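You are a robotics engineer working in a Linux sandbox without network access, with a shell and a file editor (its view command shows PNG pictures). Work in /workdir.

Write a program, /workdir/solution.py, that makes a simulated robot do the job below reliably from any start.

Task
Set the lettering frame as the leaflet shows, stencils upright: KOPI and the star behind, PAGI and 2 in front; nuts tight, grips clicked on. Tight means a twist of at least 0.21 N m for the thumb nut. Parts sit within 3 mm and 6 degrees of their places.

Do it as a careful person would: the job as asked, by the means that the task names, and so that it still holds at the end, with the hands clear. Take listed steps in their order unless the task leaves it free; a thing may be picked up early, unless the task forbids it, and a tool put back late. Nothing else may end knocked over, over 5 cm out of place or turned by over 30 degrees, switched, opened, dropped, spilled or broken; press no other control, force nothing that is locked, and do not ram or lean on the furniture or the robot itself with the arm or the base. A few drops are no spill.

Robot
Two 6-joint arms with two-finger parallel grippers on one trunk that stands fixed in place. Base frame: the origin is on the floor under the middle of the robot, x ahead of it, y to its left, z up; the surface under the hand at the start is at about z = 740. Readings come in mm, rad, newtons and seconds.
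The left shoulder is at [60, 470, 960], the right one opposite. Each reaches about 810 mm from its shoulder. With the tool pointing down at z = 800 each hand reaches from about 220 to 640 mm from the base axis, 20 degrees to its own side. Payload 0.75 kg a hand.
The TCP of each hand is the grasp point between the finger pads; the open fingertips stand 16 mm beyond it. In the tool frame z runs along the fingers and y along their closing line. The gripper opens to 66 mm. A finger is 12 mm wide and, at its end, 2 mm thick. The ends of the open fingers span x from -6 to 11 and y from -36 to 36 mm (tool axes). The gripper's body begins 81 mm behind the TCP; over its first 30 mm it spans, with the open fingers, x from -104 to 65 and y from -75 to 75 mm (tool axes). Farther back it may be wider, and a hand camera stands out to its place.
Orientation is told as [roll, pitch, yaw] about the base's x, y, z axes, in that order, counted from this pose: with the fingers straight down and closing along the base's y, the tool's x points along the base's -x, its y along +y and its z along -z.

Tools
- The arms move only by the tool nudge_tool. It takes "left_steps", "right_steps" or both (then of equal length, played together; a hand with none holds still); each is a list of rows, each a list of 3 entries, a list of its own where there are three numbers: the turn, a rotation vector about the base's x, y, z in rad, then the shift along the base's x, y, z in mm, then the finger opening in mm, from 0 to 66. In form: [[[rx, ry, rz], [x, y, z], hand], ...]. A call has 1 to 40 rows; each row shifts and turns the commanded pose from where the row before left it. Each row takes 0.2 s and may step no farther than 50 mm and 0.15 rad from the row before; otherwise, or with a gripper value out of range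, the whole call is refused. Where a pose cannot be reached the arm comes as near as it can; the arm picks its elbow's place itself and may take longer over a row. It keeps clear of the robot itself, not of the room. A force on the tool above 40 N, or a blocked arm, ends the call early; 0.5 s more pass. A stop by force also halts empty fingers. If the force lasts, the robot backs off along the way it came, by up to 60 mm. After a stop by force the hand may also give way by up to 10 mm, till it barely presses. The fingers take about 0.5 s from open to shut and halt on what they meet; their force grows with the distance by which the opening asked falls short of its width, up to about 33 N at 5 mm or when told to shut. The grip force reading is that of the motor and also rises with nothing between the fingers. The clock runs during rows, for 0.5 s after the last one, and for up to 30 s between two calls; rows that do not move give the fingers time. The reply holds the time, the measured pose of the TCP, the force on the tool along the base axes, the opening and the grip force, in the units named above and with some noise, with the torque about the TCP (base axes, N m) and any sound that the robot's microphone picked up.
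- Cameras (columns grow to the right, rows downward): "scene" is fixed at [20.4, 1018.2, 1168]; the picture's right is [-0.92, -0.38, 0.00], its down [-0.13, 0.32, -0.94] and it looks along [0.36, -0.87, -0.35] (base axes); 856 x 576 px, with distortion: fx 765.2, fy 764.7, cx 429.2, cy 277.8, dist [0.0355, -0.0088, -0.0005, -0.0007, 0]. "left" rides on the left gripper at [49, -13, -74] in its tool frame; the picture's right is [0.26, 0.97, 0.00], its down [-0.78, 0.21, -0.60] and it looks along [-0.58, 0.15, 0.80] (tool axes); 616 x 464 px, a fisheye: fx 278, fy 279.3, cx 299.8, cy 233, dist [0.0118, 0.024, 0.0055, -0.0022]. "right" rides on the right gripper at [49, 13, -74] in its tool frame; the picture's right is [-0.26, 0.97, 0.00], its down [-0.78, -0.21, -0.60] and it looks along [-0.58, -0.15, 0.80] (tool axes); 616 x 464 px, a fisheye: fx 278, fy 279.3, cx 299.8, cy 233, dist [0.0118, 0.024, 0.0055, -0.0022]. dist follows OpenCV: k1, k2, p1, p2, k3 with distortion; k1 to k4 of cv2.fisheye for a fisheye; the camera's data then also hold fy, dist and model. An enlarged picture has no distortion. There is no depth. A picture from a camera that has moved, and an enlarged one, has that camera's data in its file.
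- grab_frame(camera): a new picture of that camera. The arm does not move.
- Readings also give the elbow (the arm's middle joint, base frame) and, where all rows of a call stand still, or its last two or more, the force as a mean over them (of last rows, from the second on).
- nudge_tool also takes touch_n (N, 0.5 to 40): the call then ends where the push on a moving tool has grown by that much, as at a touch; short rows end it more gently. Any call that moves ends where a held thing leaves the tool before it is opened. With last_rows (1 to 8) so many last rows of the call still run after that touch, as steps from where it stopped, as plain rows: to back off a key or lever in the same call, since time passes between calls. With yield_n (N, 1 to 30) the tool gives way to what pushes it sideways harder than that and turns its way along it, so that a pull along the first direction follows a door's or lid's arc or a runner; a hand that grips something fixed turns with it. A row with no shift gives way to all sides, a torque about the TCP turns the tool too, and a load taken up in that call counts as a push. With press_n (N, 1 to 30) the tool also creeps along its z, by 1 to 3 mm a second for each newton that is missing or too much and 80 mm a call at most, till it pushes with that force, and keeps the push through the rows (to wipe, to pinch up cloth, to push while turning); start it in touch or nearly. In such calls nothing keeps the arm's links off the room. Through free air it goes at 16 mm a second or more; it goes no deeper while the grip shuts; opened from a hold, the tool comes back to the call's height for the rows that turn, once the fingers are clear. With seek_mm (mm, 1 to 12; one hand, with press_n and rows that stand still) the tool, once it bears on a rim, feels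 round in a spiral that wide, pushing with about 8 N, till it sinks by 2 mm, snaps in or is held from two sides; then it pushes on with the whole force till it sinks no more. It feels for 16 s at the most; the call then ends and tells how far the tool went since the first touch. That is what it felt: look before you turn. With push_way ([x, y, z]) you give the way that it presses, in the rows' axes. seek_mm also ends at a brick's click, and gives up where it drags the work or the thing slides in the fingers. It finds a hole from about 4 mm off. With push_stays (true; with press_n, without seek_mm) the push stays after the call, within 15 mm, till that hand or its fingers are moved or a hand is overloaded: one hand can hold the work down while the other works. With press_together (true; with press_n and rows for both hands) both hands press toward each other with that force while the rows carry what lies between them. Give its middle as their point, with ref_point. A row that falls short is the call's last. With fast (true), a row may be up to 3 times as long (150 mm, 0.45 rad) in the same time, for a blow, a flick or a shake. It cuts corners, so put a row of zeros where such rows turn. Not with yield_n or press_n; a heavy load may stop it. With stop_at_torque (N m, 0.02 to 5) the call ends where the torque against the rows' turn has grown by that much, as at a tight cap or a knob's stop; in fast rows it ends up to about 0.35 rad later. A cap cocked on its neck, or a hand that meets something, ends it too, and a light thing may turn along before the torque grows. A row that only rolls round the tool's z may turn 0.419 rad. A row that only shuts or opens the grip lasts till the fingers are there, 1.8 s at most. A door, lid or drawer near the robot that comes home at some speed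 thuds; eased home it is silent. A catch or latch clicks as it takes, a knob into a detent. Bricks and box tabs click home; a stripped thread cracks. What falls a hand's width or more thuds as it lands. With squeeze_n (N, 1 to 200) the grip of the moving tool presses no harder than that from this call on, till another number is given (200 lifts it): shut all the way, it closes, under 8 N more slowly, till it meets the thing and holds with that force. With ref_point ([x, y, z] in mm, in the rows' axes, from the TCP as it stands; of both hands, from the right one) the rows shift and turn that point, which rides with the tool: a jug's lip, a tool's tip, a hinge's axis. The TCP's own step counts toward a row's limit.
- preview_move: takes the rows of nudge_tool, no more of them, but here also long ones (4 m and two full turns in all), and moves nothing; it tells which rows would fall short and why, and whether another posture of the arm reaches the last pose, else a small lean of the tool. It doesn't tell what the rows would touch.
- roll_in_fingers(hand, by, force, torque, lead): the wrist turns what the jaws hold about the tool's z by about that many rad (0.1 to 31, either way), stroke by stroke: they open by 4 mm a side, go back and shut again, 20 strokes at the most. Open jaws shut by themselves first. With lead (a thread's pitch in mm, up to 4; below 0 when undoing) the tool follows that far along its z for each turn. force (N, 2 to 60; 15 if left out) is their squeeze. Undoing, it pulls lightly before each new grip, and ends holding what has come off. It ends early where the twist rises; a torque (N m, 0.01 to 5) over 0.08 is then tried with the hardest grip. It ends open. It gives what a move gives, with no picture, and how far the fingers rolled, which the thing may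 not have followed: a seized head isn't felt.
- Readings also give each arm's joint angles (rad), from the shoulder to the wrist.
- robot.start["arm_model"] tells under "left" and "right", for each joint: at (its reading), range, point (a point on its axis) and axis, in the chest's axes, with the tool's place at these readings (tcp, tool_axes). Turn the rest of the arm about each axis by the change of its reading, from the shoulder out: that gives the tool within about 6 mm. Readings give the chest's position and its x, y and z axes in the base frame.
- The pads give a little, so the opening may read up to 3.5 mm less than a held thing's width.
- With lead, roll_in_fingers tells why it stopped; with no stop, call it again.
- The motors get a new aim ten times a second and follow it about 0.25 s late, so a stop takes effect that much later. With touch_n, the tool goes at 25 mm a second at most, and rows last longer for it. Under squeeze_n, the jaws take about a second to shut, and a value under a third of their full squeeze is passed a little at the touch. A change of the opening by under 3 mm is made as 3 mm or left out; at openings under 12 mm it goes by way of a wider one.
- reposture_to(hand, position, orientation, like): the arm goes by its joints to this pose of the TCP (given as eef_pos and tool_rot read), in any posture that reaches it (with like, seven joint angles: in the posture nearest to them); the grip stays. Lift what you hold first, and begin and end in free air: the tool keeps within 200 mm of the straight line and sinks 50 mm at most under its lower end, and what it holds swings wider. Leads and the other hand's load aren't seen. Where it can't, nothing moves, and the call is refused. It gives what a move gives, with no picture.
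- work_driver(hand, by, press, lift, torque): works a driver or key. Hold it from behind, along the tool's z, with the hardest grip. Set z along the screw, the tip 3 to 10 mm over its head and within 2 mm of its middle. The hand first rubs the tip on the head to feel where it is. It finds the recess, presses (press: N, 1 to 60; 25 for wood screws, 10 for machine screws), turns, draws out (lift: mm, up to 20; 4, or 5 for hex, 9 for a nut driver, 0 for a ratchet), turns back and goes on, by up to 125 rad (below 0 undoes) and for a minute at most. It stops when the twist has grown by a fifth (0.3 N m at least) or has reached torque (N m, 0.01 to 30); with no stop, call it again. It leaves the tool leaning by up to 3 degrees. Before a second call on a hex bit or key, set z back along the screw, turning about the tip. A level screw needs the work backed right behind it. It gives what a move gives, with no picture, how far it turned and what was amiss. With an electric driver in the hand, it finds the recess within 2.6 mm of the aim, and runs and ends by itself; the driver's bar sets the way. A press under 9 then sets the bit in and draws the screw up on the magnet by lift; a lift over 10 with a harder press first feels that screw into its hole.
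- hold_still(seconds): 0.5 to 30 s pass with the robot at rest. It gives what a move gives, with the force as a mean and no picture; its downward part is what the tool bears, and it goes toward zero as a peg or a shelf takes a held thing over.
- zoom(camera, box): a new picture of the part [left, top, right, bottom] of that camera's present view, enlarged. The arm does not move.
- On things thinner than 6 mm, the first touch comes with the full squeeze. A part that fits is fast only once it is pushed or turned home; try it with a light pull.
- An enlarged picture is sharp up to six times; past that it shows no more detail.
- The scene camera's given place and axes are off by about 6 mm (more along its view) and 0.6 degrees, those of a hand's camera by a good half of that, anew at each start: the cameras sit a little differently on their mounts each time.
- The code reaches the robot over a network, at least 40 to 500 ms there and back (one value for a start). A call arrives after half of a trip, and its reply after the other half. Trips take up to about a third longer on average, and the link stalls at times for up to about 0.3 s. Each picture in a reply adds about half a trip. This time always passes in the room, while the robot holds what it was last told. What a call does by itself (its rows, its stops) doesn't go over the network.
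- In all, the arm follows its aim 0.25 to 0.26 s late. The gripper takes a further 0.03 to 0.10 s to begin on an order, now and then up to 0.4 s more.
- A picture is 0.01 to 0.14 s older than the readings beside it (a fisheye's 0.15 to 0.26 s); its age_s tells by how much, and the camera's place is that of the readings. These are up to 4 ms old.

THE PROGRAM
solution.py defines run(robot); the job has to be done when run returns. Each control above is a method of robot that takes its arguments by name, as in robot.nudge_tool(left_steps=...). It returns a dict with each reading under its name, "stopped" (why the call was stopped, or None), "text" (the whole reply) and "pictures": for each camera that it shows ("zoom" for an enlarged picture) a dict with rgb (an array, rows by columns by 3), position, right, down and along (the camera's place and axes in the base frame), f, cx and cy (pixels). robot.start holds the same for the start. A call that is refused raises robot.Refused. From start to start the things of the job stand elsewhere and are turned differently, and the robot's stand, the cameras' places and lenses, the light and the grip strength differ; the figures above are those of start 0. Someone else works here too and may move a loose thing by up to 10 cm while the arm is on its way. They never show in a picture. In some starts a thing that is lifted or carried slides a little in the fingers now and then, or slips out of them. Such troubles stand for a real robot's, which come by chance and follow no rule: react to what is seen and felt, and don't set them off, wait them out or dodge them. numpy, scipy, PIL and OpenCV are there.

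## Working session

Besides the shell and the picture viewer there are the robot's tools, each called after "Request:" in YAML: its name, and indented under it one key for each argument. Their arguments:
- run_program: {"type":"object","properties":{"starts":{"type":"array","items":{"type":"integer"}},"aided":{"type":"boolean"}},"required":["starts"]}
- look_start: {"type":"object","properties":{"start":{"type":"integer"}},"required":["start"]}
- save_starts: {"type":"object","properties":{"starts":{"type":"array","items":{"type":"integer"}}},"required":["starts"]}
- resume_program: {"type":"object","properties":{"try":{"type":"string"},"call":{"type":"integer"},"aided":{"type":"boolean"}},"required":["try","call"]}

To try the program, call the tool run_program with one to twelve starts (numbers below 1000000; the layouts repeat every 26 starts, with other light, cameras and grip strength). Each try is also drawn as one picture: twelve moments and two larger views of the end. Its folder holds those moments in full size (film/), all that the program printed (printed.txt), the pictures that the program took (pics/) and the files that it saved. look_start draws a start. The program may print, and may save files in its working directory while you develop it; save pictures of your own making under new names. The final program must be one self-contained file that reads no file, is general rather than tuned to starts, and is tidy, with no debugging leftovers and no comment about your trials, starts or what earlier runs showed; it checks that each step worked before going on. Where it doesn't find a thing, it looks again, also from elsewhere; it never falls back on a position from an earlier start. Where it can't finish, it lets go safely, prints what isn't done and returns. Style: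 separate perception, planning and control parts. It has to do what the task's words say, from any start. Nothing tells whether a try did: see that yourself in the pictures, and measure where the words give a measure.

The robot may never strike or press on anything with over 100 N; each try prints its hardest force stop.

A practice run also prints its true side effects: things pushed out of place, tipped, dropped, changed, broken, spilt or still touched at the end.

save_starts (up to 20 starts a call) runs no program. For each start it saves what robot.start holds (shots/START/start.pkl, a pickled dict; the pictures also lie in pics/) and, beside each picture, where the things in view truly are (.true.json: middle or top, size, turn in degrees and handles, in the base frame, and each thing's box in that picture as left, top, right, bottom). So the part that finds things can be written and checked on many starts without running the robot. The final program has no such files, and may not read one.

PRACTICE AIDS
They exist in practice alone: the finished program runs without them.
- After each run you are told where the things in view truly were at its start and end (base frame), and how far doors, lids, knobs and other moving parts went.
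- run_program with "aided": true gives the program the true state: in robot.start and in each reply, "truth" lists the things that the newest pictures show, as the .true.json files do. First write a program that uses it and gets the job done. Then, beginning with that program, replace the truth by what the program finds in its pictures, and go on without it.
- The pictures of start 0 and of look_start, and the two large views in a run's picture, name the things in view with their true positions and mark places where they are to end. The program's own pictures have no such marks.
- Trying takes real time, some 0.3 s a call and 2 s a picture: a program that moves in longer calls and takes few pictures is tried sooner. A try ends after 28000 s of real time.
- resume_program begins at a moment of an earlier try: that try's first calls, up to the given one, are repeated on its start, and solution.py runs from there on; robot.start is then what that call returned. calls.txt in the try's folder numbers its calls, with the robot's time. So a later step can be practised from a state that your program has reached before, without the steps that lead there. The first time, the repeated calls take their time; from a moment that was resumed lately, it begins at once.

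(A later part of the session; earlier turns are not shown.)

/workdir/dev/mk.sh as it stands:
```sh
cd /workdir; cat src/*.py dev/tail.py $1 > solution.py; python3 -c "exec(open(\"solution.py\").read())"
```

```bash
cd /workdir && cat src/i_work.py src/i_work2.py; cat dev/tail.py; cat src/z_dev.py
```

```text
# =====================================================================================
# Control: looking
# =====================================================================================

ROWS = {ROW_X: "KOPI*", -ROW_X: "PAGI2"}
STOCK = {STENCIL: list("".join(ROWS.values()) + "R7"), PLATE: ["plate"], KNOB: ["grip"] * 2, NUT: ["nut"] * 4}
# What each hand looks at in a survey, in the bench's axes: the frame from so far and this way, then the bench.
FRAME_LOOKS = {"left": [((0, 0), 230, (0.5, -0.3, -1)), ((-30, 60), 170, (0.8, -0.8, -1))],
               "right": [((-40, -60), 250, (0.4, 0.5, -1)), ((-50, -120), 170, (0.8, 0.8, -1))]}
BENCH_LOOKS = {"left": [(-170, -20), (-170, 130), (-170, 290), (-10, 320)],
               "right": [(-170, -110), (-150, -270), (-150, -390), (-30, -330), (80, -270), (80, -390)]}
SURVEY_SHIFTS = ((0, 0), (45, 45), (30, -45))


class Observer:
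    """The robot's two hands at the bench, moving about to keep the scene up to date."""

    def __init__(self, robot):
        self.link, start = Link(robot), robot.start
        chains = {side: Kinematics(start["arm_model"][side], np.array(start["chest position"])) for side in HANDS}
        mounts = {side: inverse(self.link.pose(side)) @ View(start["pictures"][side]).told for side in HANDS}
        self.calibration, self.scene = Calibration(chains, mounts), Scene()
        self.sight = Sight(self.calibration, self.scene)
        self.arms = {side: Arm(self.link, self.calibration, side) for side in HANDS}
        self.last_seen = {}      # by name: where a part that is missing from the scene should be looked for
        self.origin = np.eye(4)  # where the frame stood at first, or where someone else has put it
        self.busy = self.arms["left"]

    def reach(self, arm):
        return Reach(self.calibration, arm.side)

    @property
    def reaches(self):
        return [self.reach(arm) for arm in self.arms.values()]

    def on_frame(self, place):
        return self.scene.frame.T @ place

    def lying_on_frame(self, parts):
        return [part for part in parts if (np.abs(self.miss(part, np.eye(4))[:2]) < (92, 155)).all()]

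    def put_frame(self, T):
        """The frame has been slid to about this pose, with all that lies on it."""
        self.calibration.put_frame(T, 3, 1.5 * DEG)
        for part in self.lying_on_frame(self.scene.loose):
            part.T = self.calibration.frame @ inverse(self.scene.frame.T) @ part.T
        self.scene.put_frame(self.calibration.frame)

    def miss(self, part, place):
        """How far a part is from a place on the frame, in the frame's axes."""
        return gap(inverse(self.scene.frame.T) @ part.T, place)

    def ground(self):
        """A function that gives the height of what loose parts may lie on."""
        with self.scene.without(*self.scene.loose):
            heights = height_map(self.scene.bodies)
        heights = cv2.morphologyEx(heights, cv2.MORPH_OPEN, np.ones((3, 3)))
        top = BOARD_Z + (FRAME_TOP if not self.scene.fitted else PLATE_Z + 5)
        return lambda points: np.minimum(heights[map_cells(points)], top)

    def travel(self, arm, tool, opening=None, headroom=14):
        """Takes a hand, and what it holds, to a pose over everything on the way; the other hand makes room."""
        for other in self.arms.values():
            if other is not arm:
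                self.park(other)
        self.busy = arm
        self.glide(arm, tool, opening, headroom)

    def glide(self, arm, tool, opening, headroom):
        points = np.vstack(hand_skin(max(arm.asked, arm.opening, opening or 0)))
        if arm.load:
            points = np.r_[points, apply(inverse(arm.grip), PART_SKINS[arm.load.shape])]
        if arm.follow(route(self.reach(arm), Room(self.scene), arm.tool, tool, points, headroom), opening):
            raise Trouble("the hand was stopped on its way")

    def park(self, arm):
        home = self.calibration.stance @ pose((300, arm.chain.shoulder[1] * 0.9, 960), tool_axes(0))
        if norm(arm.tool[:3, 3] - home[:3, 3]) > 40:
            self.glide(arm, home, OPEN, 40)

    def picture(self, arm):
        """A new view from a hand's camera, placed against the bench."""
        view = self.sight.view(self.link.picture(arm.side), arm.side, arm.opening, arm.load, arm.grip)
        if not arm.load and arm.opening > 45:
            self.sight.fit_mount(view)
        if arm.side in self.sight.calibrated:
            self.sight.localise(view)
        else:
            self.sight.find_frame(view)
        logview(self,view) #DEV
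        return view

    def close_up(self, arm, view, points):
        """An enlarged view of these points, from where a view was just taken."""
        return self.sight.enlarged(self.link.zoom(arm.side, view.project(points)), view)

    def look(self, arm, point, distance, direction=-Z, yaw=None, headroom=14):
        """A list with a view of a point; empty if this hand can't get one."""
        mount = self.calibration.mount(arm.side)
        tool = lookout(self.reach(arm), Room(self.scene), mount, point, distance, direction, yaw)
        if tool is None:
            return []
        self.travel(arm, tool, OPEN, headroom)
        return [self.picture(arm)]

    def look_at(self, point, distance, slant=0.0, headroom=14):
        """The same from whichever hand is handy; the slant tips the view away from that hand's shoulder."""
        for arm in sorted(self.arms.values(), key=lambda arm: norm(arm.chain.shoulder - point) - 120 * (arm is self.busy)):
            views = self.look(arm, point, distance, slant * unit((point - arm.chain.shoulder) * (1, 1, 0)) - Z, None, headroom)
            if views:
                return views
        return []

    def inspect(self, place, distance=120):
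        """Views of a place on the frame, which may have slid since it was last seen."""
        for shift, angle, farther in ((2, 0.7, 0), (8, 3, 60), (25, 8, 130)):
            self.calibration.loosen_frame(shift, angle * DEG)
            views = self.look_at(self.on_frame(place)[:3, 3], distance + farther, 0.9, 14 + shift)
            if views and views[0].placed:
                return views
        before = self.scene.frame.T
        for offset in (0 * Y, 80 * Y, -80 * Y):
            if any(map(self.sight.follow_frame, self.look_at(before[:3, 3] + offset, 330, 0.5, 60))):
                if not self.scene.clamped and norm(gap(self.scene.frame.T, before)[:3]) > 30:
                    self.origin = self.scene.frame.T @ inverse(before) @ self.origin
                return self.look_at(self.on_frame(place)[:3, 3], distance, 0.9, 30)
        raise Trouble("the frame is not where it was")

    def find_frame(self):
        """Finds the frame in the first picture of the left hand, or else from elsewhere."""
        start = self.link.robot.start
        views = [self.sight.view(start["pictures"][side], side, start[side + "_opening"]) for side in HANDS]
        for view in views:
            self.sight.fit_mount(view)
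        self.sight.find_frame(views[0])
        for x, y in ((500, 160), (460, 20), (540, 300), (580, 100)):
            if not self.sight.calibrated:
                self.look(self.arms["left"], np.array([x, y, BOARD_Z]), 300, (0.5, 0, -1), None, 100)
        if not self.sight.calibrated:
            raise Trouble("the frame was not found")
        self.origin = self.scene.bench.T
        self.scene.kept_free = [Body(STAND, self.calibration.stance), Body(SURROUNDS, self.scene.bench.T)]

    def survey(self, shift=(0, 0)):
        """Looks over the whole bench."""
        views = []
        for side, arm in self.arms.items():
            for place, distance, direction in FRAME_LOOKS[side]:
                views += self.look(arm, apply(self.scene.frame.T, (*np.add(place, shift), 8)), distance, direction, None, 50)
            for place in BENCH_LOOKS[side]:
                views += self.look(arm, apply(self.scene.bench.T, (*np.add(place, shift), 8)), 200, -Z, 0, 50)
        self.scene.kept_free[0].T = self.calibration.stance
        views = [view for view in views if view.side in self.sight.calibrated]
        for view in views:
            self.sight.localise(view, learn=False)
        self.take_stock(views)

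    def refit(self, part, views, firm=True, guesses=()):
        """Fits a part to new views, from its pose or from the guesses; True if they show it there.

        If firm, its height and tilt are trusted.
        """
        probes = [Body(part.shape, T) for T in guesses or [part.T]]
        tilt = 0.7 * DEG if firm and abs(part.T[2, 2]) > 0.995 else 5 * DEG
        information = spread((4, 4, 0.8 if firm else 2.5), (tilt, tilt, 5 * DEG))
        with self.scene.without(part):
            merits = [refit(probe, views, self.scene, information, starts=4) for probe in probes]
        part.merit=max(merits) #DEV
        if max(merits) > 0.5:
            part.T = probes[np.argmax(merits)].T
        return max(merits) > 0.5

    def is_shown(self, part, views):
        """Whether the views would show enough of a part to tell if it is there."""
        return sum(len(Outline(view, part, self.scene.bodies)) for view in views) > 25

    def lose(self, part):
        self.last_seen[part.name] = part.at
        self.scene.fitted.pop(part, None)
        if part in self.scene.parts:
            self.scene.parts.remove(part)

    def missing(self, shape):
        names = list(STOCK[shape])
        for part in self.scene.parts + [arm.load for arm in self.arms.values() if arm.load]:
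            if part.name in names:
                names.remove(part.name)
        return names

    def take_stock(self, views):
        """Drops the loose parts that the views show to be gone, and adds those that the scene lacks."""
        scene = self.scene
        for part in scene.loose:
            near = [view for view in nearest_views(views, part.at, scene, 3) if norm(view.at - part.at) < 280]
            if self.is_shown(part, near) and not self.refit(part, near):
                say('  gone',part.name,part.at,round(part.merit,2)) #DEV
                self.lose(part)
        ground = self.ground()
        for shape in STOCK:
            names = self.missing(shape)
            if not names:
                continue
            found = (find_plate(views, scene, ground) if shape is PLATE
                     else find_parts(shape, len(names), views, scene, ground))
            if shape is STENCIL and found:
                name_stencils(names, views, scene)
            for part in found:
                part.name = part.name or names[0]
            say('  found',[(p.name,p.at.round().astype(int).tolist(),int(tilt_of(p.T)/DEG)) for p in found],'of',names) #DEV

    def find(self, name):
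        """The loose parts of this name; where one has been lost, the hands look for it first."""
        def known():
            return [part for part in self.scene.loose if part.name == name]

        def lost():
            return any(name in self.missing(shape) for shape in STOCK)

        if lost() and name in self.last_seen:
            views, centre = [], self.last_seen.pop(name) * (1, 1, 0) + Z * (BOARD_Z + 8)
            for offset in (0 * X, -70 * X + 50 * Y, -70 * X - 50 * Y, 60 * X - 60 * Y, 60 * X + 60 * Y):
                views += self.look_at(centre + offset, 190, 0, 30)
                if len(views) > 1:
                    self.take_stock(views)
                if not lost():
                    break
            if lost():
                self.survey()
        for shift in SURVEY_SHIFTS:
            if not known():
                self.survey(shift)
        if not known():
            raise Trouble(f"no part '{name}' was found")
        return known()


# =====================================================================================
# Control: picking and placing
# =====================================================================================

class Handler(Observer):
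    """Moves parts from place to place."""

    def __init__(self, robot):
        super().__init__(robot)
        self.shunned = []        # the hops whose picks have failed in the present step

    def move(self, arm, tools, **options):
        if arm.follow(tools, **options):
            raise Trouble("the hand was stopped")

    def steady(self, arm, tool, *tolerances):
        if arm.settle(tool, *tolerances):
            raise Trouble("the hand was stopped")

    def lift(self, arm, tool, height):
        """Raises a hand so far over a pose; what it holds is let go if it does not come along."""
        stopped = arm.follow([moved(tool, height * Z)], speed=20)
        if arm.load and (stopped or gap(arm.tool, tool)[2] < height / 4):
            arm.follow([arm.tool], free=False)
            self.release(arm)
            raise Trouble("the part does not come up")

    def plan(self, parts, goals, turns=(0,)):
        """The first hop of the cheapest way for one of the parts to a goal. One that lies on the frame comes first."""
        parts = self.lying_on_frame(parts) or parts
        for spots in (24, 90):
            hops = []
            for part in sorted(parts, key=lambda part: norm(part.at - goals[0][0][:3, 3])):
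                with self.scene.without(part):
                    hop = Planner(part, Room(self.scene), self.reaches).plan(goals, turns, self.shunned, spots)
                if hop:
                    hops.append(hop)
                    if hop.cost < HOP_COST + 1.5:
                        break
            if hops:
                return min(hops, key=lambda hop: hop.cost)
        raise OutOfReach("no grip reaches")

    def confirm(self, part, view):
        """Fits a part that is about to be picked up to a close view."""
        before=part.T.copy() #DEV
        seen = self.refit(part, [view])
        say('  seen',round(part.merit,2),gap(part.T,before)[:3],'view',len(VLOG)-1) #DEV
        if not seen:
            self.lose(part)
            raise Trouble("the part is not where it was")
        self.check_sign(part, view)

    def check_sign(self, part, view):
        reading = part.shape is STENCIL and other_reading(part, view)
        if reading:
            for other in self.scene.loose:
                if other.name == reading[0] != part.name:
                    self.lose(other)
            part.name, part.T = reading[0], part.T @ flat_pose(0, 0, 0, reading[1])
            raise Trouble("the stencil was misread")

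    def pick(self, hop):
        arm, part, skew = self.arms[hop.side], hop.part, flat_pose(0, 0, 0, hop.skew)
        opening = min(hop.width + SKEW_ROOM * abs(hop.skew) + FINGER_ROOM + 5, OPEN)
        part.T = hop.pick @ inverse(skew @ hop.grip)
        way_up = unit(Z - hop.pick[2, 1] * hop.pick[:3, 1])
        say('pick',part.name,part.at,hop.side,hop.width,angs(hop.pick),'skew',round(hop.skew/DEG),'cost',round(hop.cost,1),'last',hop.last,'t',self.link.readings['time']) #DEV
        self.travel(arm, moved(hop.pick, 36 * way_up), opening)
        self.confirm(part, self.picture(arm))
        tool = part.T @ skew @ hop.grip
        self.steady(arm, moved(tool, 16 * way_up), 2.0, 5.0, 2 * DEG)
        self.steady(arm, tool, 1.3, 1.7, 1.5 * DEG)
        miss=gap(arm.tool,tool) #DEV
        arm.fingers(0)
        say('  miss',miss[:3],'opening',arm.opening,'grip force',self.link.readings[arm.side+'_finger_force']) #DEV
        if not max(hop.width - 4.5, SHUT) < arm.opening < hop.width + 3:
            arm.fingers(opening)
            arm.follow([moved(tool, 36 * way_up)])
            self.lose(part)
            raise Trouble("the fingers did not close on the part")
        arm.load, arm.width, arm.source = part, hop.width, arm.tool
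        arm.grip = centred(inverse(part.T @ skew) @ arm.tool, hop.grip)
        self.scene.parts.remove(part)
        self.lift(arm, tool, 25)
        say('  lifted',gap(arm.tool,tool)[:3]) #DEV

    def check_grip(self, arm):
        """Looks at how the part sits in the fingers, and at the frame."""
        view = self.picture(arm)
        if view.contrary:
            raise Trouble("the frame is not where it was")
        before=arm.grip #DEV
        arm.grip, merit = self.sight.fit_grip(view, arm.load, arm.grip)
        d=gap(inverse(arm.grip),inverse(before));say('  grip',round(merit,2),d[:3],d[3:]/DEG,'view',len(VLOG)-1,view.placed,round(view.share,2),view.count,view.step[:3]) #DEV

    def release(self, arm, rise=35):
        part = arm.load
        part.T, arm.load = arm.tool @ inverse(arm.grip), None
        self.scene.parts.append(part)
        arm.fingers(min(arm.width + FINGER_ROOM - 1, OPEN))
        arm.follow([moved(arm.tool, rise * Z)], speed=20)

    def place(self, arm, target, slack):
        """Sets the part down at the pose that the function target gives.

        The hand steers back where it is held up, or ends farther aside than the slack.
        """
        part = arm.load
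        self.travel(arm, moved(target() @ arm.grip, 22 * Z))
        self.check_grip(arm)
        tool, aside = target() @ arm.grip, np.zeros(3)
        self.steady(arm, moved(tool, 9 * Z), 0.8, 3.0, 1.0 * DEG)
        hover=gap(arm.tool,moved(tool, 9 * Z)) #DEV
        for _ in range(5):
            self.move(arm, [moved(tool, aside)], speed=4, free=False)
            miss = gap(arm.tool, tool)[:3]
            say('  place',target()[:3,3],angs(arm.tool),'hover miss',hover[:3],'end miss',miss,arm.force) #DEV
            if norm(miss[:2]) < (slack if miss[2] < 1.2 else 0.5):
                break
            aside[:2] -= 0.75 * miss[:2]
        self.release(arm)
        part.T = target()

    def lay(self, hop):
        """Ends a hop on the board, and looks how the part lies there; one that leans a little rights itself."""
        arm, part = self.arms[hop.side], hop.part
        self.place(arm, lambda: hop.rest, 6)
        if tilt_of(part.T) < 25 * DEG:
            part.T = pose((*part.at[:2], hop.ground - part.shape.corners[:, 2].min()), levelled(part.T)[:3, :3])
        views = [self.picture(arm)]
        if not any(self.refit(part, views, firm) for firm in (True, False)):
            self.lose(part)
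            raise Trouble("the part did not stay where it was put")
        say('  lies',round(hop.part.merit,2),gap(hop.part.T,hop.rest)[:3]) #DEV

    def bring(self, parts, goals, turns=(0,)):
        """Moves one of the parts on till a hand holds it in a grip that reaches a goal; returns that last hop."""
        for _ in range(5):
            hop = self.plan(parts, goals, turns)
            self.shunned.append(hop)
            self.pick(hop)
            self.shunned.pop()
            if hop.last:
                return hop
            self.lay(hop)
            parts = [hop.part]
        raise Trouble("the part got no nearer to its place")

    def reach_for(self, tools, opening, onward=np.eye(4)):
        """Takes a hand to the easiest of these poses at the frame; returns the arm and its pose."""
        choice = easiest(self.reaches, Room(self.scene), tools, opening, onward)
        if choice is None:
            raise OutOfReach("no hand reaches there")
        arm, place = self.arms[choice[0]], inverse(self.scene.frame.T) @ choice[1]
        self.travel(arm, moved(choice[1], 30 * Z), max(opening, NUT_OPENING))
        if self.picture(arm).contrary:
            raise Trouble("the frame is not where it was")
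        arm.fingers(opening)
        self.steady(arm, moved(self.on_frame(place), 15 * Z), 1.5, 4.0, 2 * DEG)
        self.steady(arm, self.on_frame(place), 1.3, 1.7, 1.5 * DEG)
        return arm, self.on_frame(place)

    def put_back(self, arm):
        """Lays the part in the hand where it was taken; a nut or grip, which could roll off an edge, goes on the open board."""
        tool, shape = arm.source, arm.load.shape
        if shape in (NUT, KNOB):
            room, rest = Room(self.scene), tool @ inverse(arm.grip)
            foot = np.r_[rest[:2, 3], apply(rest, shape.corners)[:, 2].min()]
            tools = [moved(tool, spot[:3] - foot) for spot in room.free_spots(shape.radius + 12, 40)]
            choice = tools and easiest([self.reach(arm)], room, np.array(tools), arm.width + FINGER_ROOM)
            tool = choice[1] if choice else tool
        self.travel(arm, moved(tool, 20 * Z))
        arm.follow([moved(tool, Z)], speed=6, free=False)
        self.release(arm)

    def recover(self):
        """Brings the hands back to a known state after a trouble: empty and off the bench."""
        for arm in self.arms.values():
            if arm.load and arm.opening < max(arm.width - 8, SHUT):
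                arm.load.T = arm.tool @ inverse(arm.grip)
                self.lose(arm.load)
                arm.load = None
            elif not arm.load and arm.asked == 0 and arm.opening > SHUT:
                arm.fingers(min(arm.opening + FINGER_ROOM + 2, OPEN))
            if arm.tool[2, 3] < BOARD_Z + 70:
                self.lift(arm, arm.tool, 20)
            if arm.load:
                self.put_back(arm)
import pickle,traceback,sys,io,os,builtins
def print(*a,**k):
    if not str(a[0] if a else '').startswith('Looking again'): builtins.print(*a,**k)
def _named():
    G=globals();D={k:v for k,v in G.items() if isinstance(v,Shape) or isinstance(v,type) and v.__module__==Job.__module__}
    return D
def checkpoint(j,name):
    D={id(v):k for k,v in _named().items()}
    j.calibration.loosen_frame(1e-3,1e-5)
    for b in j.scene.bodies+[a.load for a in j.arms.values() if a.load]: b.__dict__.pop('outlines',None)
    class P(pickle.Pickler):
        def persistent_id(s,o):
            if o is j.link: return 'link'
            return D.get(id(o))
    P(open(name+'.ckpt','wb')).dump(j);say('CHECKPOINT',name,'t',j.link.readings['time'])
def restore(robot,path):
    D=_named();D['link']=Link(robot)
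    class U(pickle.Unpickler):
        def persistent_load(s,k): return D[k]
    j=U(open(path,'rb')).load()
    if not hasattr(j,'pull'):
        j.pull=0;j.origin=j.scene.bench.T
        for s in j.studs: s.unseen=0
    for s in j.studs:
        if 'twist' not in s.__dict__: s.twist=.3*s.__dict__.pop('tight')
    return j
def dump():
    pickle.dump(dict(A=ALOG,V=VLOG),open('log.pkl','wb'));open('said.txt','w').write('\n'.join(SAID)+'\n')
import collections;LOGF=collections.deque(maxlen=0)
RESUME=None;FROM=0;UNTIL=9
def main(j):
    for k,(name,step) in list(enumerate(j.steps()))[FROM:UNTIL]:
        j.work_through(step);say('DONE',name);checkpoint(j,'s%d'%(k+1));dump()
def run(robot):
    j=restore(robot,RESUME) if RESUME else Job(robot)
    try: main(j);print('OK',end=' ')
    except Exception as e:
        say(traceback.format_exc()[-1500:]);print('FAILED',repr(e)[:150],[s[5:] for s in SAID if s.startswith('DONE')][-1:])
    try: j.leave()
    except Exception as e: say(traceback.format_exc()[-1500:]);print('LEAVE FAILED')
    print('troubles',sum(s.startswith('TROUBLE') for s in SAID),'bugs',sum('BUG' in s for s in SAID),'MB',__import__('resource').getrusage(0).ru_maxrss//1024);dump()
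def st(j,arm,tag,ref):
    g=gap(arm.tool@inverse(arm.grip),ref);say(tag,g[:3],(g[3:]/DEG).round(),'lag',gap(arm.aim,arm.reading)[:3],'F',arm.force,'M',arm.moment.round(2)*100,arm.opening)
def zoomat(j,arm,p,r,name):
    v=j.picture(arm);c=v.project(p);b=[int(c[0]-r),int(c[1]-r),int(c[0]+r),int(c[1]+r)]
    z=j.link.robot.zoom(camera=arm.side,box=b)['pictures']['zoom'];pickle.dump((z,v.T,v.told,j.scene.frame.T),open(name+'.pkl','wb'))
def brief(r): return [l for l in r['text'].split('\n') if not l.startswith(('left_','right_','chest'))]
def say(*a): #DEV
    with np.printoptions(precision=1,suppress=True,linewidth=200): SAID.append(' '.join(str(x) for x in a)) #DEV
def angs(T): return (tool_angles(T)/DEG).round().astype(int) #DEV
SAID=[];VLOG=[] #DEV
def logview(j,v): #DEV
    d={k:getattr(v,k,None) for k in ('T','told','side','opening','grip','placed','share','count','step','reading','chi')};d.update(load=v.load and v.load.name,frame=j.scene.frame.T.copy(),bench=j.scene.bench.T.copy(),carried=[b.T for b in v.carried],t=j.link.readings['time'],parts=[(b.name,b.T.copy()) for b in j.scene.parts],clamped=j.scene.frame.shape is not FRAME);VLOG.append(d) #DEV
    if not v.placed and v.count>25 or v.chi>25: say('  [%d]'%(len(VLOG)-1),v.side,'ok' if v.placed else 'NOT PLACED',round(v.share,2),v.count,round(v.chi),v.step[:3],v.step[3:6]/DEG) #DEV
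```

```bash
cd /workdir && grep -n CHECKPOINT runs/045_start49/said.txt; grep -n "622\.[0-9]" runs/045_start49/calls.txt | head; cat > dev/exp19.py <<'E'
RESUME='/workdir/runs/045_start49/s4.ckpt'; FROM=4; UNTIL=5
E
sh dev/mk.sh dev/exp19.py; cat src/i_work3.py
```

```text
6:CHECKPOINT s1 t 57.1
9:CHECKPOINT s2 t 57.1
95:CHECKPOINT s3 t 340.7
179:CHECKPOINT s4 t 622.2
327:327 622.2 s nudge_tool


# =====================================================================================
# Control: nuts and grips
# =====================================================================================

TIGHT, TWIST = 0.21, 0.32            # N m: the twist that is asked of a nut, and the twist that it is given


class Stud:
    """A stud of the frame, and what is known of the nut on it."""

    def __init__(self, x, y):
        self.x, self.y = x, y
        self.clear()

    def clear(self):
        self.nut, self.engaged, self.twist = None, False, 0.0
        self.height, self.yaw = NUT_START, 0.0
        self.felt = np.zeros(3)      # where the hand feels the stud, from where the camera sees it
        self.unseen = 0              # strokes since the camera last saw the nut
        self.free_runs = []          # the fingers' opening and the twist's reading while the nut ran freely

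    @property
    def tight(self):
        return self.twist > TIGHT + 0.03

    def place(self, height=None):
        return flat_pose(self.x, self.y, self.height if height is None else height, self.yaw)

    def wind(self, angle):
        self.yaw -= angle
        self.height -= LEAD * angle / (2 * np.pi)


class Fitter(Handler):
    """Puts parts over the frame's studs and pins, turns them and presses them home."""

    def __init__(self, robot):
        super().__init__(robot)
        self.pull = 0            # how far toward the robot the frame is to stand during the work

    @property
    def workplace(self):
        return self.origin @ pose((-self.pull, 0, 0))

    @staticmethod
    def give(arm, force):
        """About how far the hand has to aim below what it touches to press with this force."""
        return force * (norm((arm.tool[:3, 3] - arm.chain.shoulder)[:2]) / 600) ** 2

    def sight_post(self, arm, rims, place):
        """Looks closely at the part in the hand and at the stud or pin that is to take it.

        Returns the tool's pose at which the part's bore meets the post's tip, and the way in which the camera saw that.
        """
        def foot():
            return apply(self.scene.frame.T, (*place[:2, 3], 0))

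        def meeting():
            part = self.on_frame(place)
            return moved(part @ arm.grip, foot() + top - apply(part, Z * arm.load.shape.corners[:, 2].min()))

        top, mount = Z * rims[0][1], self.calibration.mount(arm.side)
        self.travel(arm, sighting_pose(self.reach(arm), moved(meeting(), 20 * Z), mount, arm.load.shape, arm.grip, foot() + top))
        view = self.picture(arm)
        if view.contrary:
            raise Trouble("the frame is not where it was")
        held = apply(arm.tool @ inverse(arm.grip), 1.1 * arm.load.shape.corners)
        close = self.close_up(arm, view, np.r_[held, foot() + top + 10 * np.array([X, Y, -X, -Y])])
        before=arm.grip #DEV
        arm.grip, merit = self.sight.fit_grip(close, arm.load, arm.grip)
        d=gap(inverse(arm.grip),inverse(before));say('  grip',round(merit,2),d[:3],d[3:]/DEG,'view',len(VLOG)-1,view.placed,round(view.share,2),view.count) #DEV
        if merit < 0.3:
            raise Trouble("the part does not sit in the fingers as it was taken")
        shift = self.sight.fit_post(close, rims, foot())
        shift = np.zeros(3) if shift is None else shift + gap(arm.tool, view.T @ inverse(view.mount))[:3]
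        return moved(meeting(), shift), unit(foot() + top - view.at)

    def feel_for_stud(self, arm, stud):
        """Taps the nut in the hand on a stud till its bore drops over the tip; returns the tool's pose there.

        The first tap lands beside the bore and tells the tip's height. Each miss makes its surroundings less likely.
        """
        level, ray = self.sight_post(arm, STUD_RIMS, stud.place())
        mouth = apply(inverse(arm.grip), Z * NUT.corners[:, 2].min())
        tip, grid = apply(level, mouth), level_grid((-5, 5), (-5, 5), 0, 0.25)
        aim, drift, tops = 5.5 * unit(level[:3, 1] * (1, 1, 0)), np.zeros(3), []
        for _ in range(12):
            self.steady(arm, moved(level, aim - drift + 9 * Z), 0.6, 4.0)
            over = apply(arm.tool, mouth) - tip
            self.move(arm, [moved(level, aim - drift - (4 + self.give(arm, 5)) * Z)], speed=5, free=False)
            landed = apply(arm.tool, mouth) - tip
            say('  tap',aim[:2],over,landed,arm.force) #DEV
            if tops and landed[2] < np.median(tops) - 2.2:
                return moved(level, landed)
            if not tops:
                likely = np.exp(-0.5 * ((grid - ray * np.clip(landed[2], -2, 2) / ray[2])[..., :2] ** 2).sum(-1) / 1.2 ** 2)
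                likely += 0.02
            likely *= 1 - 0.9 * ramp(np.linalg.norm((grid - landed)[..., :2], axis=-1), 1.8, 0.8)
            tops.append(landed[2])
            drift += ((landed - over) * (1, 1, 0) - drift) / (len(tops) + 0.5)
            aim = grid[np.unravel_index(ndimage.gaussian_filter(likely, 4).argmax(), likely.shape)]
        raise Trouble("the nut does not go over its stud")

    def start_nut(self, arm, stud):
        """Sets the nut in the hand on the stud's tip and turns it into the thread."""
        tool = self.feel_for_stud(arm, stud)
        middle = (tool @ inverse(arm.grip))[:3, 3]
        arm.follow([swung(tool, middle, -Z * angle) for angle in np.linspace(0, FLAT, 6)], speed=25, free=False, push=3.5)
        say('  nut turned',gap(arm.tool@inverse(arm.grip),pose(middle))[:3],arm.force,'felt',middle - self.on_frame(stud.place(NUT_START))[:3, 3]) #DEV
        stud.nut = arm.load
        self.book(arm, stud, FLAT)
        self.release(arm)

    def check_nut(self, stud):
        """Looks whether the nut is about as far down as its turns tell; False if it is not seen on its stud."""
        for distance in (120, 165):
            views = self.inspect(stud.place(), distance)
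            probes = [Body(NUT, self.on_frame(stud.place(height) @ flat_pose(0, 0, 0, yaw)))
                      for height in (stud.height, stud.height + 3.5, NUT_START) for yaw in (0, FLAT / 2)]
            with self.scene.without(stud.nut):
                merits = [refit(probe, views, self.scene, spread(2, (2 * DEG, 2 * DEG, 8 * DEG))) for probe in probes]
            miss = self.miss(probes[np.argmax(merits)], stud.place())
            say('  nut seen',np.array(merits)*100,miss*[1,1,1,57,57,57],'view',len(VLOG)-1,'slide',self.calibration.state[SLIDE]*[1,1,57]) #DEV
            if max(merits) > 0.5 and norm(miss[:2]) < 5:
                if miss[2] > 3.5 and not stud.tight:
                    stud.height = min(stud.height + miss[2], NUT_START)
                    self.scene.fitted[stud.nut] = stud.place()
                stud.engaged |= stud.height < NUT_START - 3.5
                return True
        return False

    def swing_for(self, stud):
        with self.scene.without(stud.nut):
            swing = plan_swing(self.on_frame(stud.place(NUT_Z))[:3, 3], self.reaches, Room(self.scene))
        if swing is None:
            raise OutOfReach("no hand can turn the nut")
        say('swing',swing.side,round(swing.tilt/DEG),round(swing.span/DEG)) #DEV
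        return self.arms[swing.side], swing

    def middle(self, stud):
        return self.on_frame(stud.place())[:3, 3] + stud.felt

    def arc(self, stud, swing, start, end):
        return [swing.tool(self.middle(stud), angle) for angle in np.linspace(start, end, int(abs(end - start) / 0.14) + 2)]

    def sight_nut(self, arm, stud):
        """Looks where a nut is, and how it is turned, from the open hand over it."""
        self.calibration.loosen_frame(2.5, 1.2 * DEG)
        before, view = self.middle(stud), self.picture(arm)
        if view.contrary:
            raise Trouble("the frame is not where it was")
        nut = self.on_frame(stud.place())
        probes = [Body(NUT, pose(nut[:3, 3] if view.placed else before, nut[:3, :3] @ turn(Z * yaw))) for yaw in (0, FLAT / 2)]
        with self.scene.without(stud.nut):
            merits = [refit(probe, [view], self.scene, spread((4, 4, 0.7), np.array([1, 1, 10]) * DEG), starts=2)
                      for probe in probes]
        miss = gap(probes[np.argmax(merits)].T, nut)
        if max(merits) > 0.55:
            stud.felt = (miss + gap(arm.tool, view.T @ inverse(view.mount)))[:3] * (1, 1, 0)
            stud.yaw += wrap(miss[5], FLAT)
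            stud.engaged |= stud.height < NUT_START - 3.5
        elif view.placed:
            stud.felt = np.zeros(3)
        stud.unseen = 0
        say('  sighted',np.array(merits)*100,miss*[1,1,1,57,57,57],'change',self.middle(stud)-before,'view',len(VLOG)-1,view.placed,'slide',self.calibration.state[SLIDE]*[1,1,57]) #DEV

    def open_on_nut(self, arm, stud, swing):
        """Brings the open fingers to a nut's flats near the start of the swing; returns how far into the swing that is."""
        def first():
            return wrap(swing.first - yaw_of(self.on_frame(stud.place())) - FLAT / 2 + 0.1, FLAT) + FLAT / 2 - 0.1

        def tool(rise=0):
            return swing.tool(self.middle(stud) + rise * Z, first())

        if norm(apply(arm.tool, PAD) - self.middle(stud)) > 14:
            stud.felt = np.zeros(3)
            self.travel(arm, tool(20), NUT_OPENING)
            self.sight_nut(arm, stud)
            self.steady(arm, tool(16), 2.0, 5.0, 3 * DEG)
        else:
            self.move(arm, self.arc(stud, swing, wrap(swing.first - tool_angles(arm.tool)[0] - np.pi / 2) + np.pi / 2, first()))
            if stud.unseen >= 4:
                self.sight_nut(arm, stud)
        self.steady(arm, tool(), 1.2, 1.5, 1.5 * DEG)
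        return first()

    def grasp_nut(self, arm, stud, swing):
        """Shuts the fingers on a nut's flats; if the strokes have worked the frame away, drags it back by the nut first."""
        for may_drag in (True, False):
            first = self.open_on_nut(arm, stud, swing)
            arm.fingers(0)
            if not 24 < arm.opening < 32:
                raise Trouble("the fingers did not close on the nut")
            start, way = arm.tool, ((self.workplace @ stud.place())[:3, 3] - self.middle(stud)) * (1, 1, 0)
            if not may_drag or stud.unseen or norm(way) < 12:
                stud.unseen += 1
                return first
            arm.drag(moved(start, way))
            self.put_frame(dragged(self.scene.frame.T, self.middle(stud), gap(arm.tool, start)[:3] * (1, 1, 0)))
            stud.unseen = 4
            arm.fingers(NUT_OPENING)

    def turn_nut(self, arm, stud, swing, start, end, **options):
        """Turns the hand with the nut, bearing down so that the frame stays; returns the angle and why it stopped."""
        before = tool_angles(arm.tool)[0]
        stopped = arm.follow(self.arc(stud, swing, start, end), free=False, push=3, **options)
        if arm.opening < 20:
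            raise Trouble("the nut has left the fingers")
        return wrap(before - tool_angles(arm.tool)[0] - np.pi / 2) + np.pi / 2, stopped

    def book(self, arm, stud, angle):
        """Notes the turn of a nut that lies flat in the fingers, and has gone about this far."""
        stud.wind(angle + wrap(yaw_of(self.on_frame(stud.place())) - tool_angles(arm.tool)[0] - angle, FLAT))
        self.scene.fitted[stud.nut] = stud.place()

    def run_down(self, stud, height):
        """Turns a nut down to this height, or till it bears; True if it is then about on the plate."""
        arm, swing = self.swing_for(stud)
        stopped = None
        while stud.height > height + 0.05 and not stopped:
            first = self.grasp_nut(arm, stud, swing)
            before, centre = arm.tool, self.middle(stud)
            last = min(swing.span, first + (stud.height - height) / LEAD * 2 * np.pi)
            angle, stopped = self.turn_nut(arm, stud, swing, first, last, speed=30, stop_at_torque=0.3)
            self.book(arm, stud, angle)
            if not stopped:
                stud.free_runs.append((arm.opening, arm.moment[2]))
                stud.felt[:2] += np.clip(axis_shift(before, arm.tool, centre), -2, 2)
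            say('  stroke %3.0f %3.0f w%.1f h%.2f'%(first/DEG,angle/DEG,arm.opening,stud.height),'miss',gap(arm.tool,self.arc(stud,swing,last,last)[0])[:3],'felt',stud.felt[:2],'F',arm.force,'Mz %.2f'%arm.moment[2],'t',self.link.readings['time']) #DEV
            arm.fingers(NUT_OPENING)
        self.move(arm, [moved(arm.tool, 25 * Z)])
        self.check_nut(stud)
        return stud.height < height + (3 if stopped else 0.3)

    def bear_on(self, arm, stud, swing):
        """One stroke in small steps, till the twist is there or the hold gives; returns the twist and if it gave."""
        width, idle = np.median(stud.free_runs or [(27, 0.08)], axis=0)
        angle, step, most, square = self.grasp_nut(arm, stud, swing), 4 * DEG, 0.0, False
        spot, gave = apply(arm.tool, PAD), False
        stud.unseen += 3
        while angle < swing.span and most < TWIST and not gave:
            turned, stopped = self.turn_nut(arm, stud, swing, angle, angle + step, speed=15)
            angle += step
            twist = arm.moment[2] - np.clip(idle, 0.04, 0.1)
            if twist > TIGHT:
                twist = arm.resting_twist() - np.clip(idle, 0.04, 0.1)
            most = max(most, twist)
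            if arm.opening < width + 0.6:
                self.book(arm, stud, turned * square)
                square = True
            gave = bool(stopped) or square and arm.opening > width + 0.8 or norm((apply(arm.tool, PAD) - spot)[:2]) > 7
            step = 14 * DEG if twist < 0.12 and arm.opening < width + 0.3 else 4 * DEG
            say('   %3.0f h%.2f tw %.2f w%.1f'%(angle/DEG,stud.height,twist,arm.opening),apply(arm.tool,PAD)-spot,'gave'*int(gave)) #DEV
        arm.fingers(NUT_OPENING)
        return most, gave

    def tighten(self, stud):
        """Gives a nut its twist; returns how far it went."""
        arm, swing = self.swing_for(stud)
        top, best, slips = stud.height, 0.0, 0
        while best < TWIST and slips < 4 and stud.height > top - 1.5:
            twist, gave = self.bear_on(arm, stud, swing)
            best, slips = max(best, twist), slips + (gave or twist > TIGHT)
            if gave and best < TWIST:
                self.move(arm, [moved(arm.tool, 25 * Z)])
                self.inspect(stud.place())
        angle, stud.twist = (top - stud.height) / LEAD * 2 * np.pi, best
        say('  TIGHTENED %.2f by %.0f slips %d'%(best,angle/DEG,slips),'t',self.link.readings['time']) #DEV
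        if arm.tool[2, 3] < BOARD_Z + stud.height + 25:
            self.move(arm, [moved(arm.tool, 25 * Z)])
            self.check_nut(stud)
        return angle

    def put_on_pin(self, arm, seat):
        """Sets the grip in the hand over its pin and presses it as hard as the fingers hold.

        A miss may swivel it between the pads, so each try begins with a new look.
        """
        snaps = self.link.snaps
        for aside in (0 * X, 0 * X, 1.5 * X, -1.5 * X, 1.5 * Y, -1.5 * Y):
            level = moved(self.sight_post(arm, PIN_RIMS, seat)[0], aside)
            self.steady(arm, moved(level, 7 * Z), 0.6, 3.0)
            over=gap(arm.tool,level)[:3] #DEV
            stopped = arm.follow([moved(level, -3 * Z)], speed=4, free=False)
            mid=gap(arm.tool,level)[:3] #DEV
            stopped = stopped or arm.follow([moved(level, -4.5 * Z)], free=False, push=4)
            say('  pin',aside[:2],over,mid,gap(arm.tool,level)[:3],arm.force) #DEV
            if self.link.snaps == snaps and not stopped and gap(arm.tool, level)[2] < -2:
                arm.press(self.on_frame(seat)[:3, 3], 22, (self.on_frame(seat) @ arm.grip)[2, 3] - 3)
            if self.link.snaps > snaps or gap(arm.tool, level)[2] < -5:
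                self.release(arm)
                return
            self.move(arm, [moved(arm.tool, 15 * Z)], speed=8)
            self.calibration.loosen_frame()
        raise Trouble("the grip does not go over its pin")

    def push_home(self, knob, force):
        """Presses on the top of a grip with the shut fingers."""
        top = apply(knob.T, Z * KNOB.corners[:, 2].max())
        arm, tool = self.reach_for(poking_tools(top + 3 * Z), 0)
        arm.press(top, force, tool[2, 3] - 12)
        self.move(arm, [moved(tool, 25 * Z)])
```

Request:
resume_program:
  try: "045_start49"
  call: 327

```text
start 49: the program ran to its end; ended at 708 s after 45 calls; force stops 0; side effects: none; picture: runs/047_start49/film.png
truly, at the start (base frame, mm): letter k stencil middle [513.0, -162.0, 760.0], turned -90.0 degrees; letter o stencil middle [347.0, -234.0, 760.0], turned -90.0 degrees; letter p stencil middle [596.0, -90.0, 760.0], turned -90.0 degrees; letter i stencil middle [430.0, -162.0, 760.0], turned -90.0 degrees; star stencil middle [611.0, -241.0, 760.0], turned -106.0 degrees; letter p stencil middle [329.0, -97.0, 760.0], turned -136.0 degrees; letter a stencil middle [430.0, -234.0, 760.0], turned -90.0 degrees; letter g stencil middle [596.0, -162.0, 760.0], turned -90.0 degrees; letter i stencil middle [513.0, -90.0, 760.0], turned -90.0 degrees; number two stencil middle [347.0, -162.0, 760.0], turned -90.0 degrees; clamp plate middle [471.0, 485.0, 765.0], turned 0.0 degrees; thumb nut middle [294.0, 210.0, 752.0], turned -103.0 degrees; thumb nut middle [316.0, 137.0, 760.0], turned 57.0 degrees; thumb nut middle [338.0, 77.0, 760.0], turned -115.0 degrees; thumb nut middle [295.0, 4.0, 751.0], turned -179.0 degrees; lifting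 grip middle [321.0, 307.0, 765.0], turned -21.0 degrees
truly, at the end (base frame, mm): letter k stencil middle [540.0, 249.0, 766.0], turned -90.0 degrees; letter o stencil middle [540.0, 204.0, 766.0], turned -90.0 degrees; letter p stencil middle [461.0, 250.0, 766.0], turned -90.0 degrees; letter i stencil middle [540.0, 116.0, 766.0], turned -90.0 degrees; star stencil middle [540.0, 71.0, 766.0], turned -90.0 degrees; letter p stencil middle [540.0, 160.0, 766.0], turned -90.0 degrees; letter a stencil middle [461.0, 205.0, 766.0], turned -90.0 degrees; letter g stencil middle [462.0, 160.0, 766.0], turned -90.0 degrees; letter i stencil middle [462.0, 115.0, 766.0], turned -90.0 degrees; number two stencil middle [463.0, 71.0, 766.0], turned -90.0 degrees; clamp plate middle [500.0, 159.0, 779.0], turned 90.0 degrees; thumb nut middle [294.0, 210.0, 752.0], turned -103.0 degrees; thumb nut middle [316.0, 137.0, 760.0], turned 57.0 degrees; thumb nut middle [338.0, 77.0, 760.0], turned -115.0 degrees; thumb nut middle [295.0, 4.0, 751.0], turned -180.0 degrees; lifting grip middle [321.0, 307.0, 765.0], turned -21.0 degrees
OK troubles 0 bugs 0 MB 162
```

```bash
cd /workdir && cat dev/t49.py; sed -n 180,260p runs/045_start49/said.txt | cut -c1-220
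```

```text
exec(open('/workdir/dev/lib.py').read())
for i in (108,-3):
  j=atview('045_start49','s4',i);k=[p for p in j.scene.parts if p.name=='K'][0];print(k.T);pocket=pose((ROW_X,2*PITCH,14))
  for _ in range(4):
    t=time.time()
    try: h=j.plan([k],[(moved(j.on_frame(pocket),Z*r),c) for r,c in ((2,0),(5,.5),(8,1.3))])
    except Trouble: print('none');break
    print(hopinfo(h),h.rest[:3,2],time.time()-t);k.T=h.rest
    if h.last: break
  review * [72, 76]
      0.84 [-0.5  0.6  0.1  0.1  0.3  0.2] True
  review I [91, 82]
      0.88 [-0.2  0.9  0.2  0.6  0.1  0.3] True
  review P [50, 88]
      0.83 [-0.2  0.6  0.3 -0.   0.4  0.1] True
  review O [89, 91]
      0.75 [ 0.2 -0.1 -0.1  0.4 -0.  -0. ] True
  review K [50, 60]
      0.33 [0. 0. 0. 0. 0. 0.] False
  review 2 [77, 62]
      0.74 [ 0.2 -0.1  0.4  0.2  0.2  0. ] True
  review I [91, 76]
      0.84 [-0.4  0.4 -0.1 -0.1  0.1 -0. ] True
  review G [65, 88]
      0.79 [-0.5  0.5 -0.3 -0.3  0.1 -0.1] True
  review A [80, 91]
      0.8 [-0.8  0.9  0.3 -0.2  0.2  0. ] True
  review P [82, 56]
      0.85 [-0.6  0.7 -0.1  0.3  0.2  0.2] True
TROUBLE set_stencil the part is not where it was put t 645.1
  found [] of ['K']
  found [] of ['K']
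  found [] of ['K']
  found [] of ['K']
  found [('K', [544, 236, 784], 109)] of ['K']
TROUBLE set_stencil no grip reaches t 823.4
TROUBLE set_stencil no grip reaches t 851.2
TROUBLE set_stencil no grip reaches t 912.9
shortfall 25.886413954359114
pick nut [316.9 128.6 760.5] left 27.5 [80 -1  0] skew 0 cost 3.5 last True t 912.9
  seen 0.77 [0.1 0.  0.2] view 111
  miss [-0.8  0.3  0.5] opening 26.7 grip force 32.8
  lifted [-0.6 -0.5 26.6]
  grip 0.78 [-0.4 -0.   0.2] [-0.2 -2.9 -0.2] view 112 True 1.0 33 [ 0.   0.  -0.1]
  place [361.  347.  760.1] [-15  -3   0] hover miss [-0.3  0.6 -1.4] end miss [0.2 0.5 0.4] [-5.1  2.8  8.3]
  lies 0.72 [-0.5  0.7  0.5]
pick nut [339.1  68.9 760.2] left 27.5 [-92   0   0] skew 0 cost 3.6 last True t 945.5
  seen 0.85 [-0.1 -0.   0.3] view 114
  miss [-0.4 -1.3 -0.4] opening 26.7 grip force 32.9
  lifted [-1.5  0.3 24. ]
  grip 0.82 [-0.2  0.   0.1] [-0.2 -2.4  0.1] view 115 False 1.0 12 [0.  0.1 0. ]
  place [344.  211.  760.1] [ 0 -2  0] hover miss [-0.5 -0.5 -1. ] end miss [ 0.4 -1.5  0.6] [-1.8  2.1  3.3]
  [116] left NOT PLACED 1.0 26 0 [-0.   0.1 -0.1] [0. 0. 0.]
  lies 0.73 [ 0.3 -1.6  0.4]
pick nut [295.1  -3.6 752. ] left 27.5 [-21   4   8] skew 0 cost 4.1 last True t 968.1
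  seen 0.78 [-0.5 -0.6  0.1] view 117
  miss [ 1.3 -0.  -0.6] opening 26.9 grip force 33.3
  lifted [-0.2 -0.1 23.7]
  grip 0.77 [-0.6 -0.1  0.9] [-0.2 -1.1 -0.1] view 118 True 1.0 38 [-0.1  0.  -0. ]
  place [348.  256.  760.1] [  0 -16   0] hover miss [-0.6 -0.4 -0.3] end miss [ 1.4 -1.   0.7] [-1.6  1.   3.7]
  lies 0.79 [ 1.4 -0.8  0.5]
TROUBLE slide_frame no hand reaches there t 991.2
TROUBLE slide_frame no hand reaches there t 996.7
TROUBLE slide_frame no hand reaches there t 999.2
TROUBLE slide_frame no hand reaches there t 1056.8
Traceback (most recent call last):
  File "solution.py", line 3240, in run
    try: main(j);print('OK',end=' ')
         ~~~~^^^
  File "solution.py", line 3237, in main
    j.work_through(step);say('DONE',name);checkpoint(j,'s%d'%(k+1));dump()
    ~~~~~~~~~~~~~~^^^^^^
  File "solution.py", line 2930, in work_through
    self.pull_frame(25)
    ~~~~~~~~~~~~~~~^^^^
  File "solution.py", line 3001, in pull_frame
    self.attempt(self.slide_frame, self.workplace)
    ~~~~~~~~~~~~^^^^^^^^^^^^^^^^^^^^^^^^^^^^^^^^^^
  File "solution.py", line 2917, in attempt
    return step(*arguments)
  File "solution.py", line 2981, in slide_frame
    arm, _ = self.reach_for(tools, 41, goal @ inverse(frame))
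             ~~~~~~~~~~~~~~^^^^^^^^^^^^^^^^^^^^^^^^^^^^^^^^^^
  File "solution.py", line 2539, in reach_for
    raise OutOfReach("no hand reaches there")
<run_path>.OutOfReach: no hand reaches there
```

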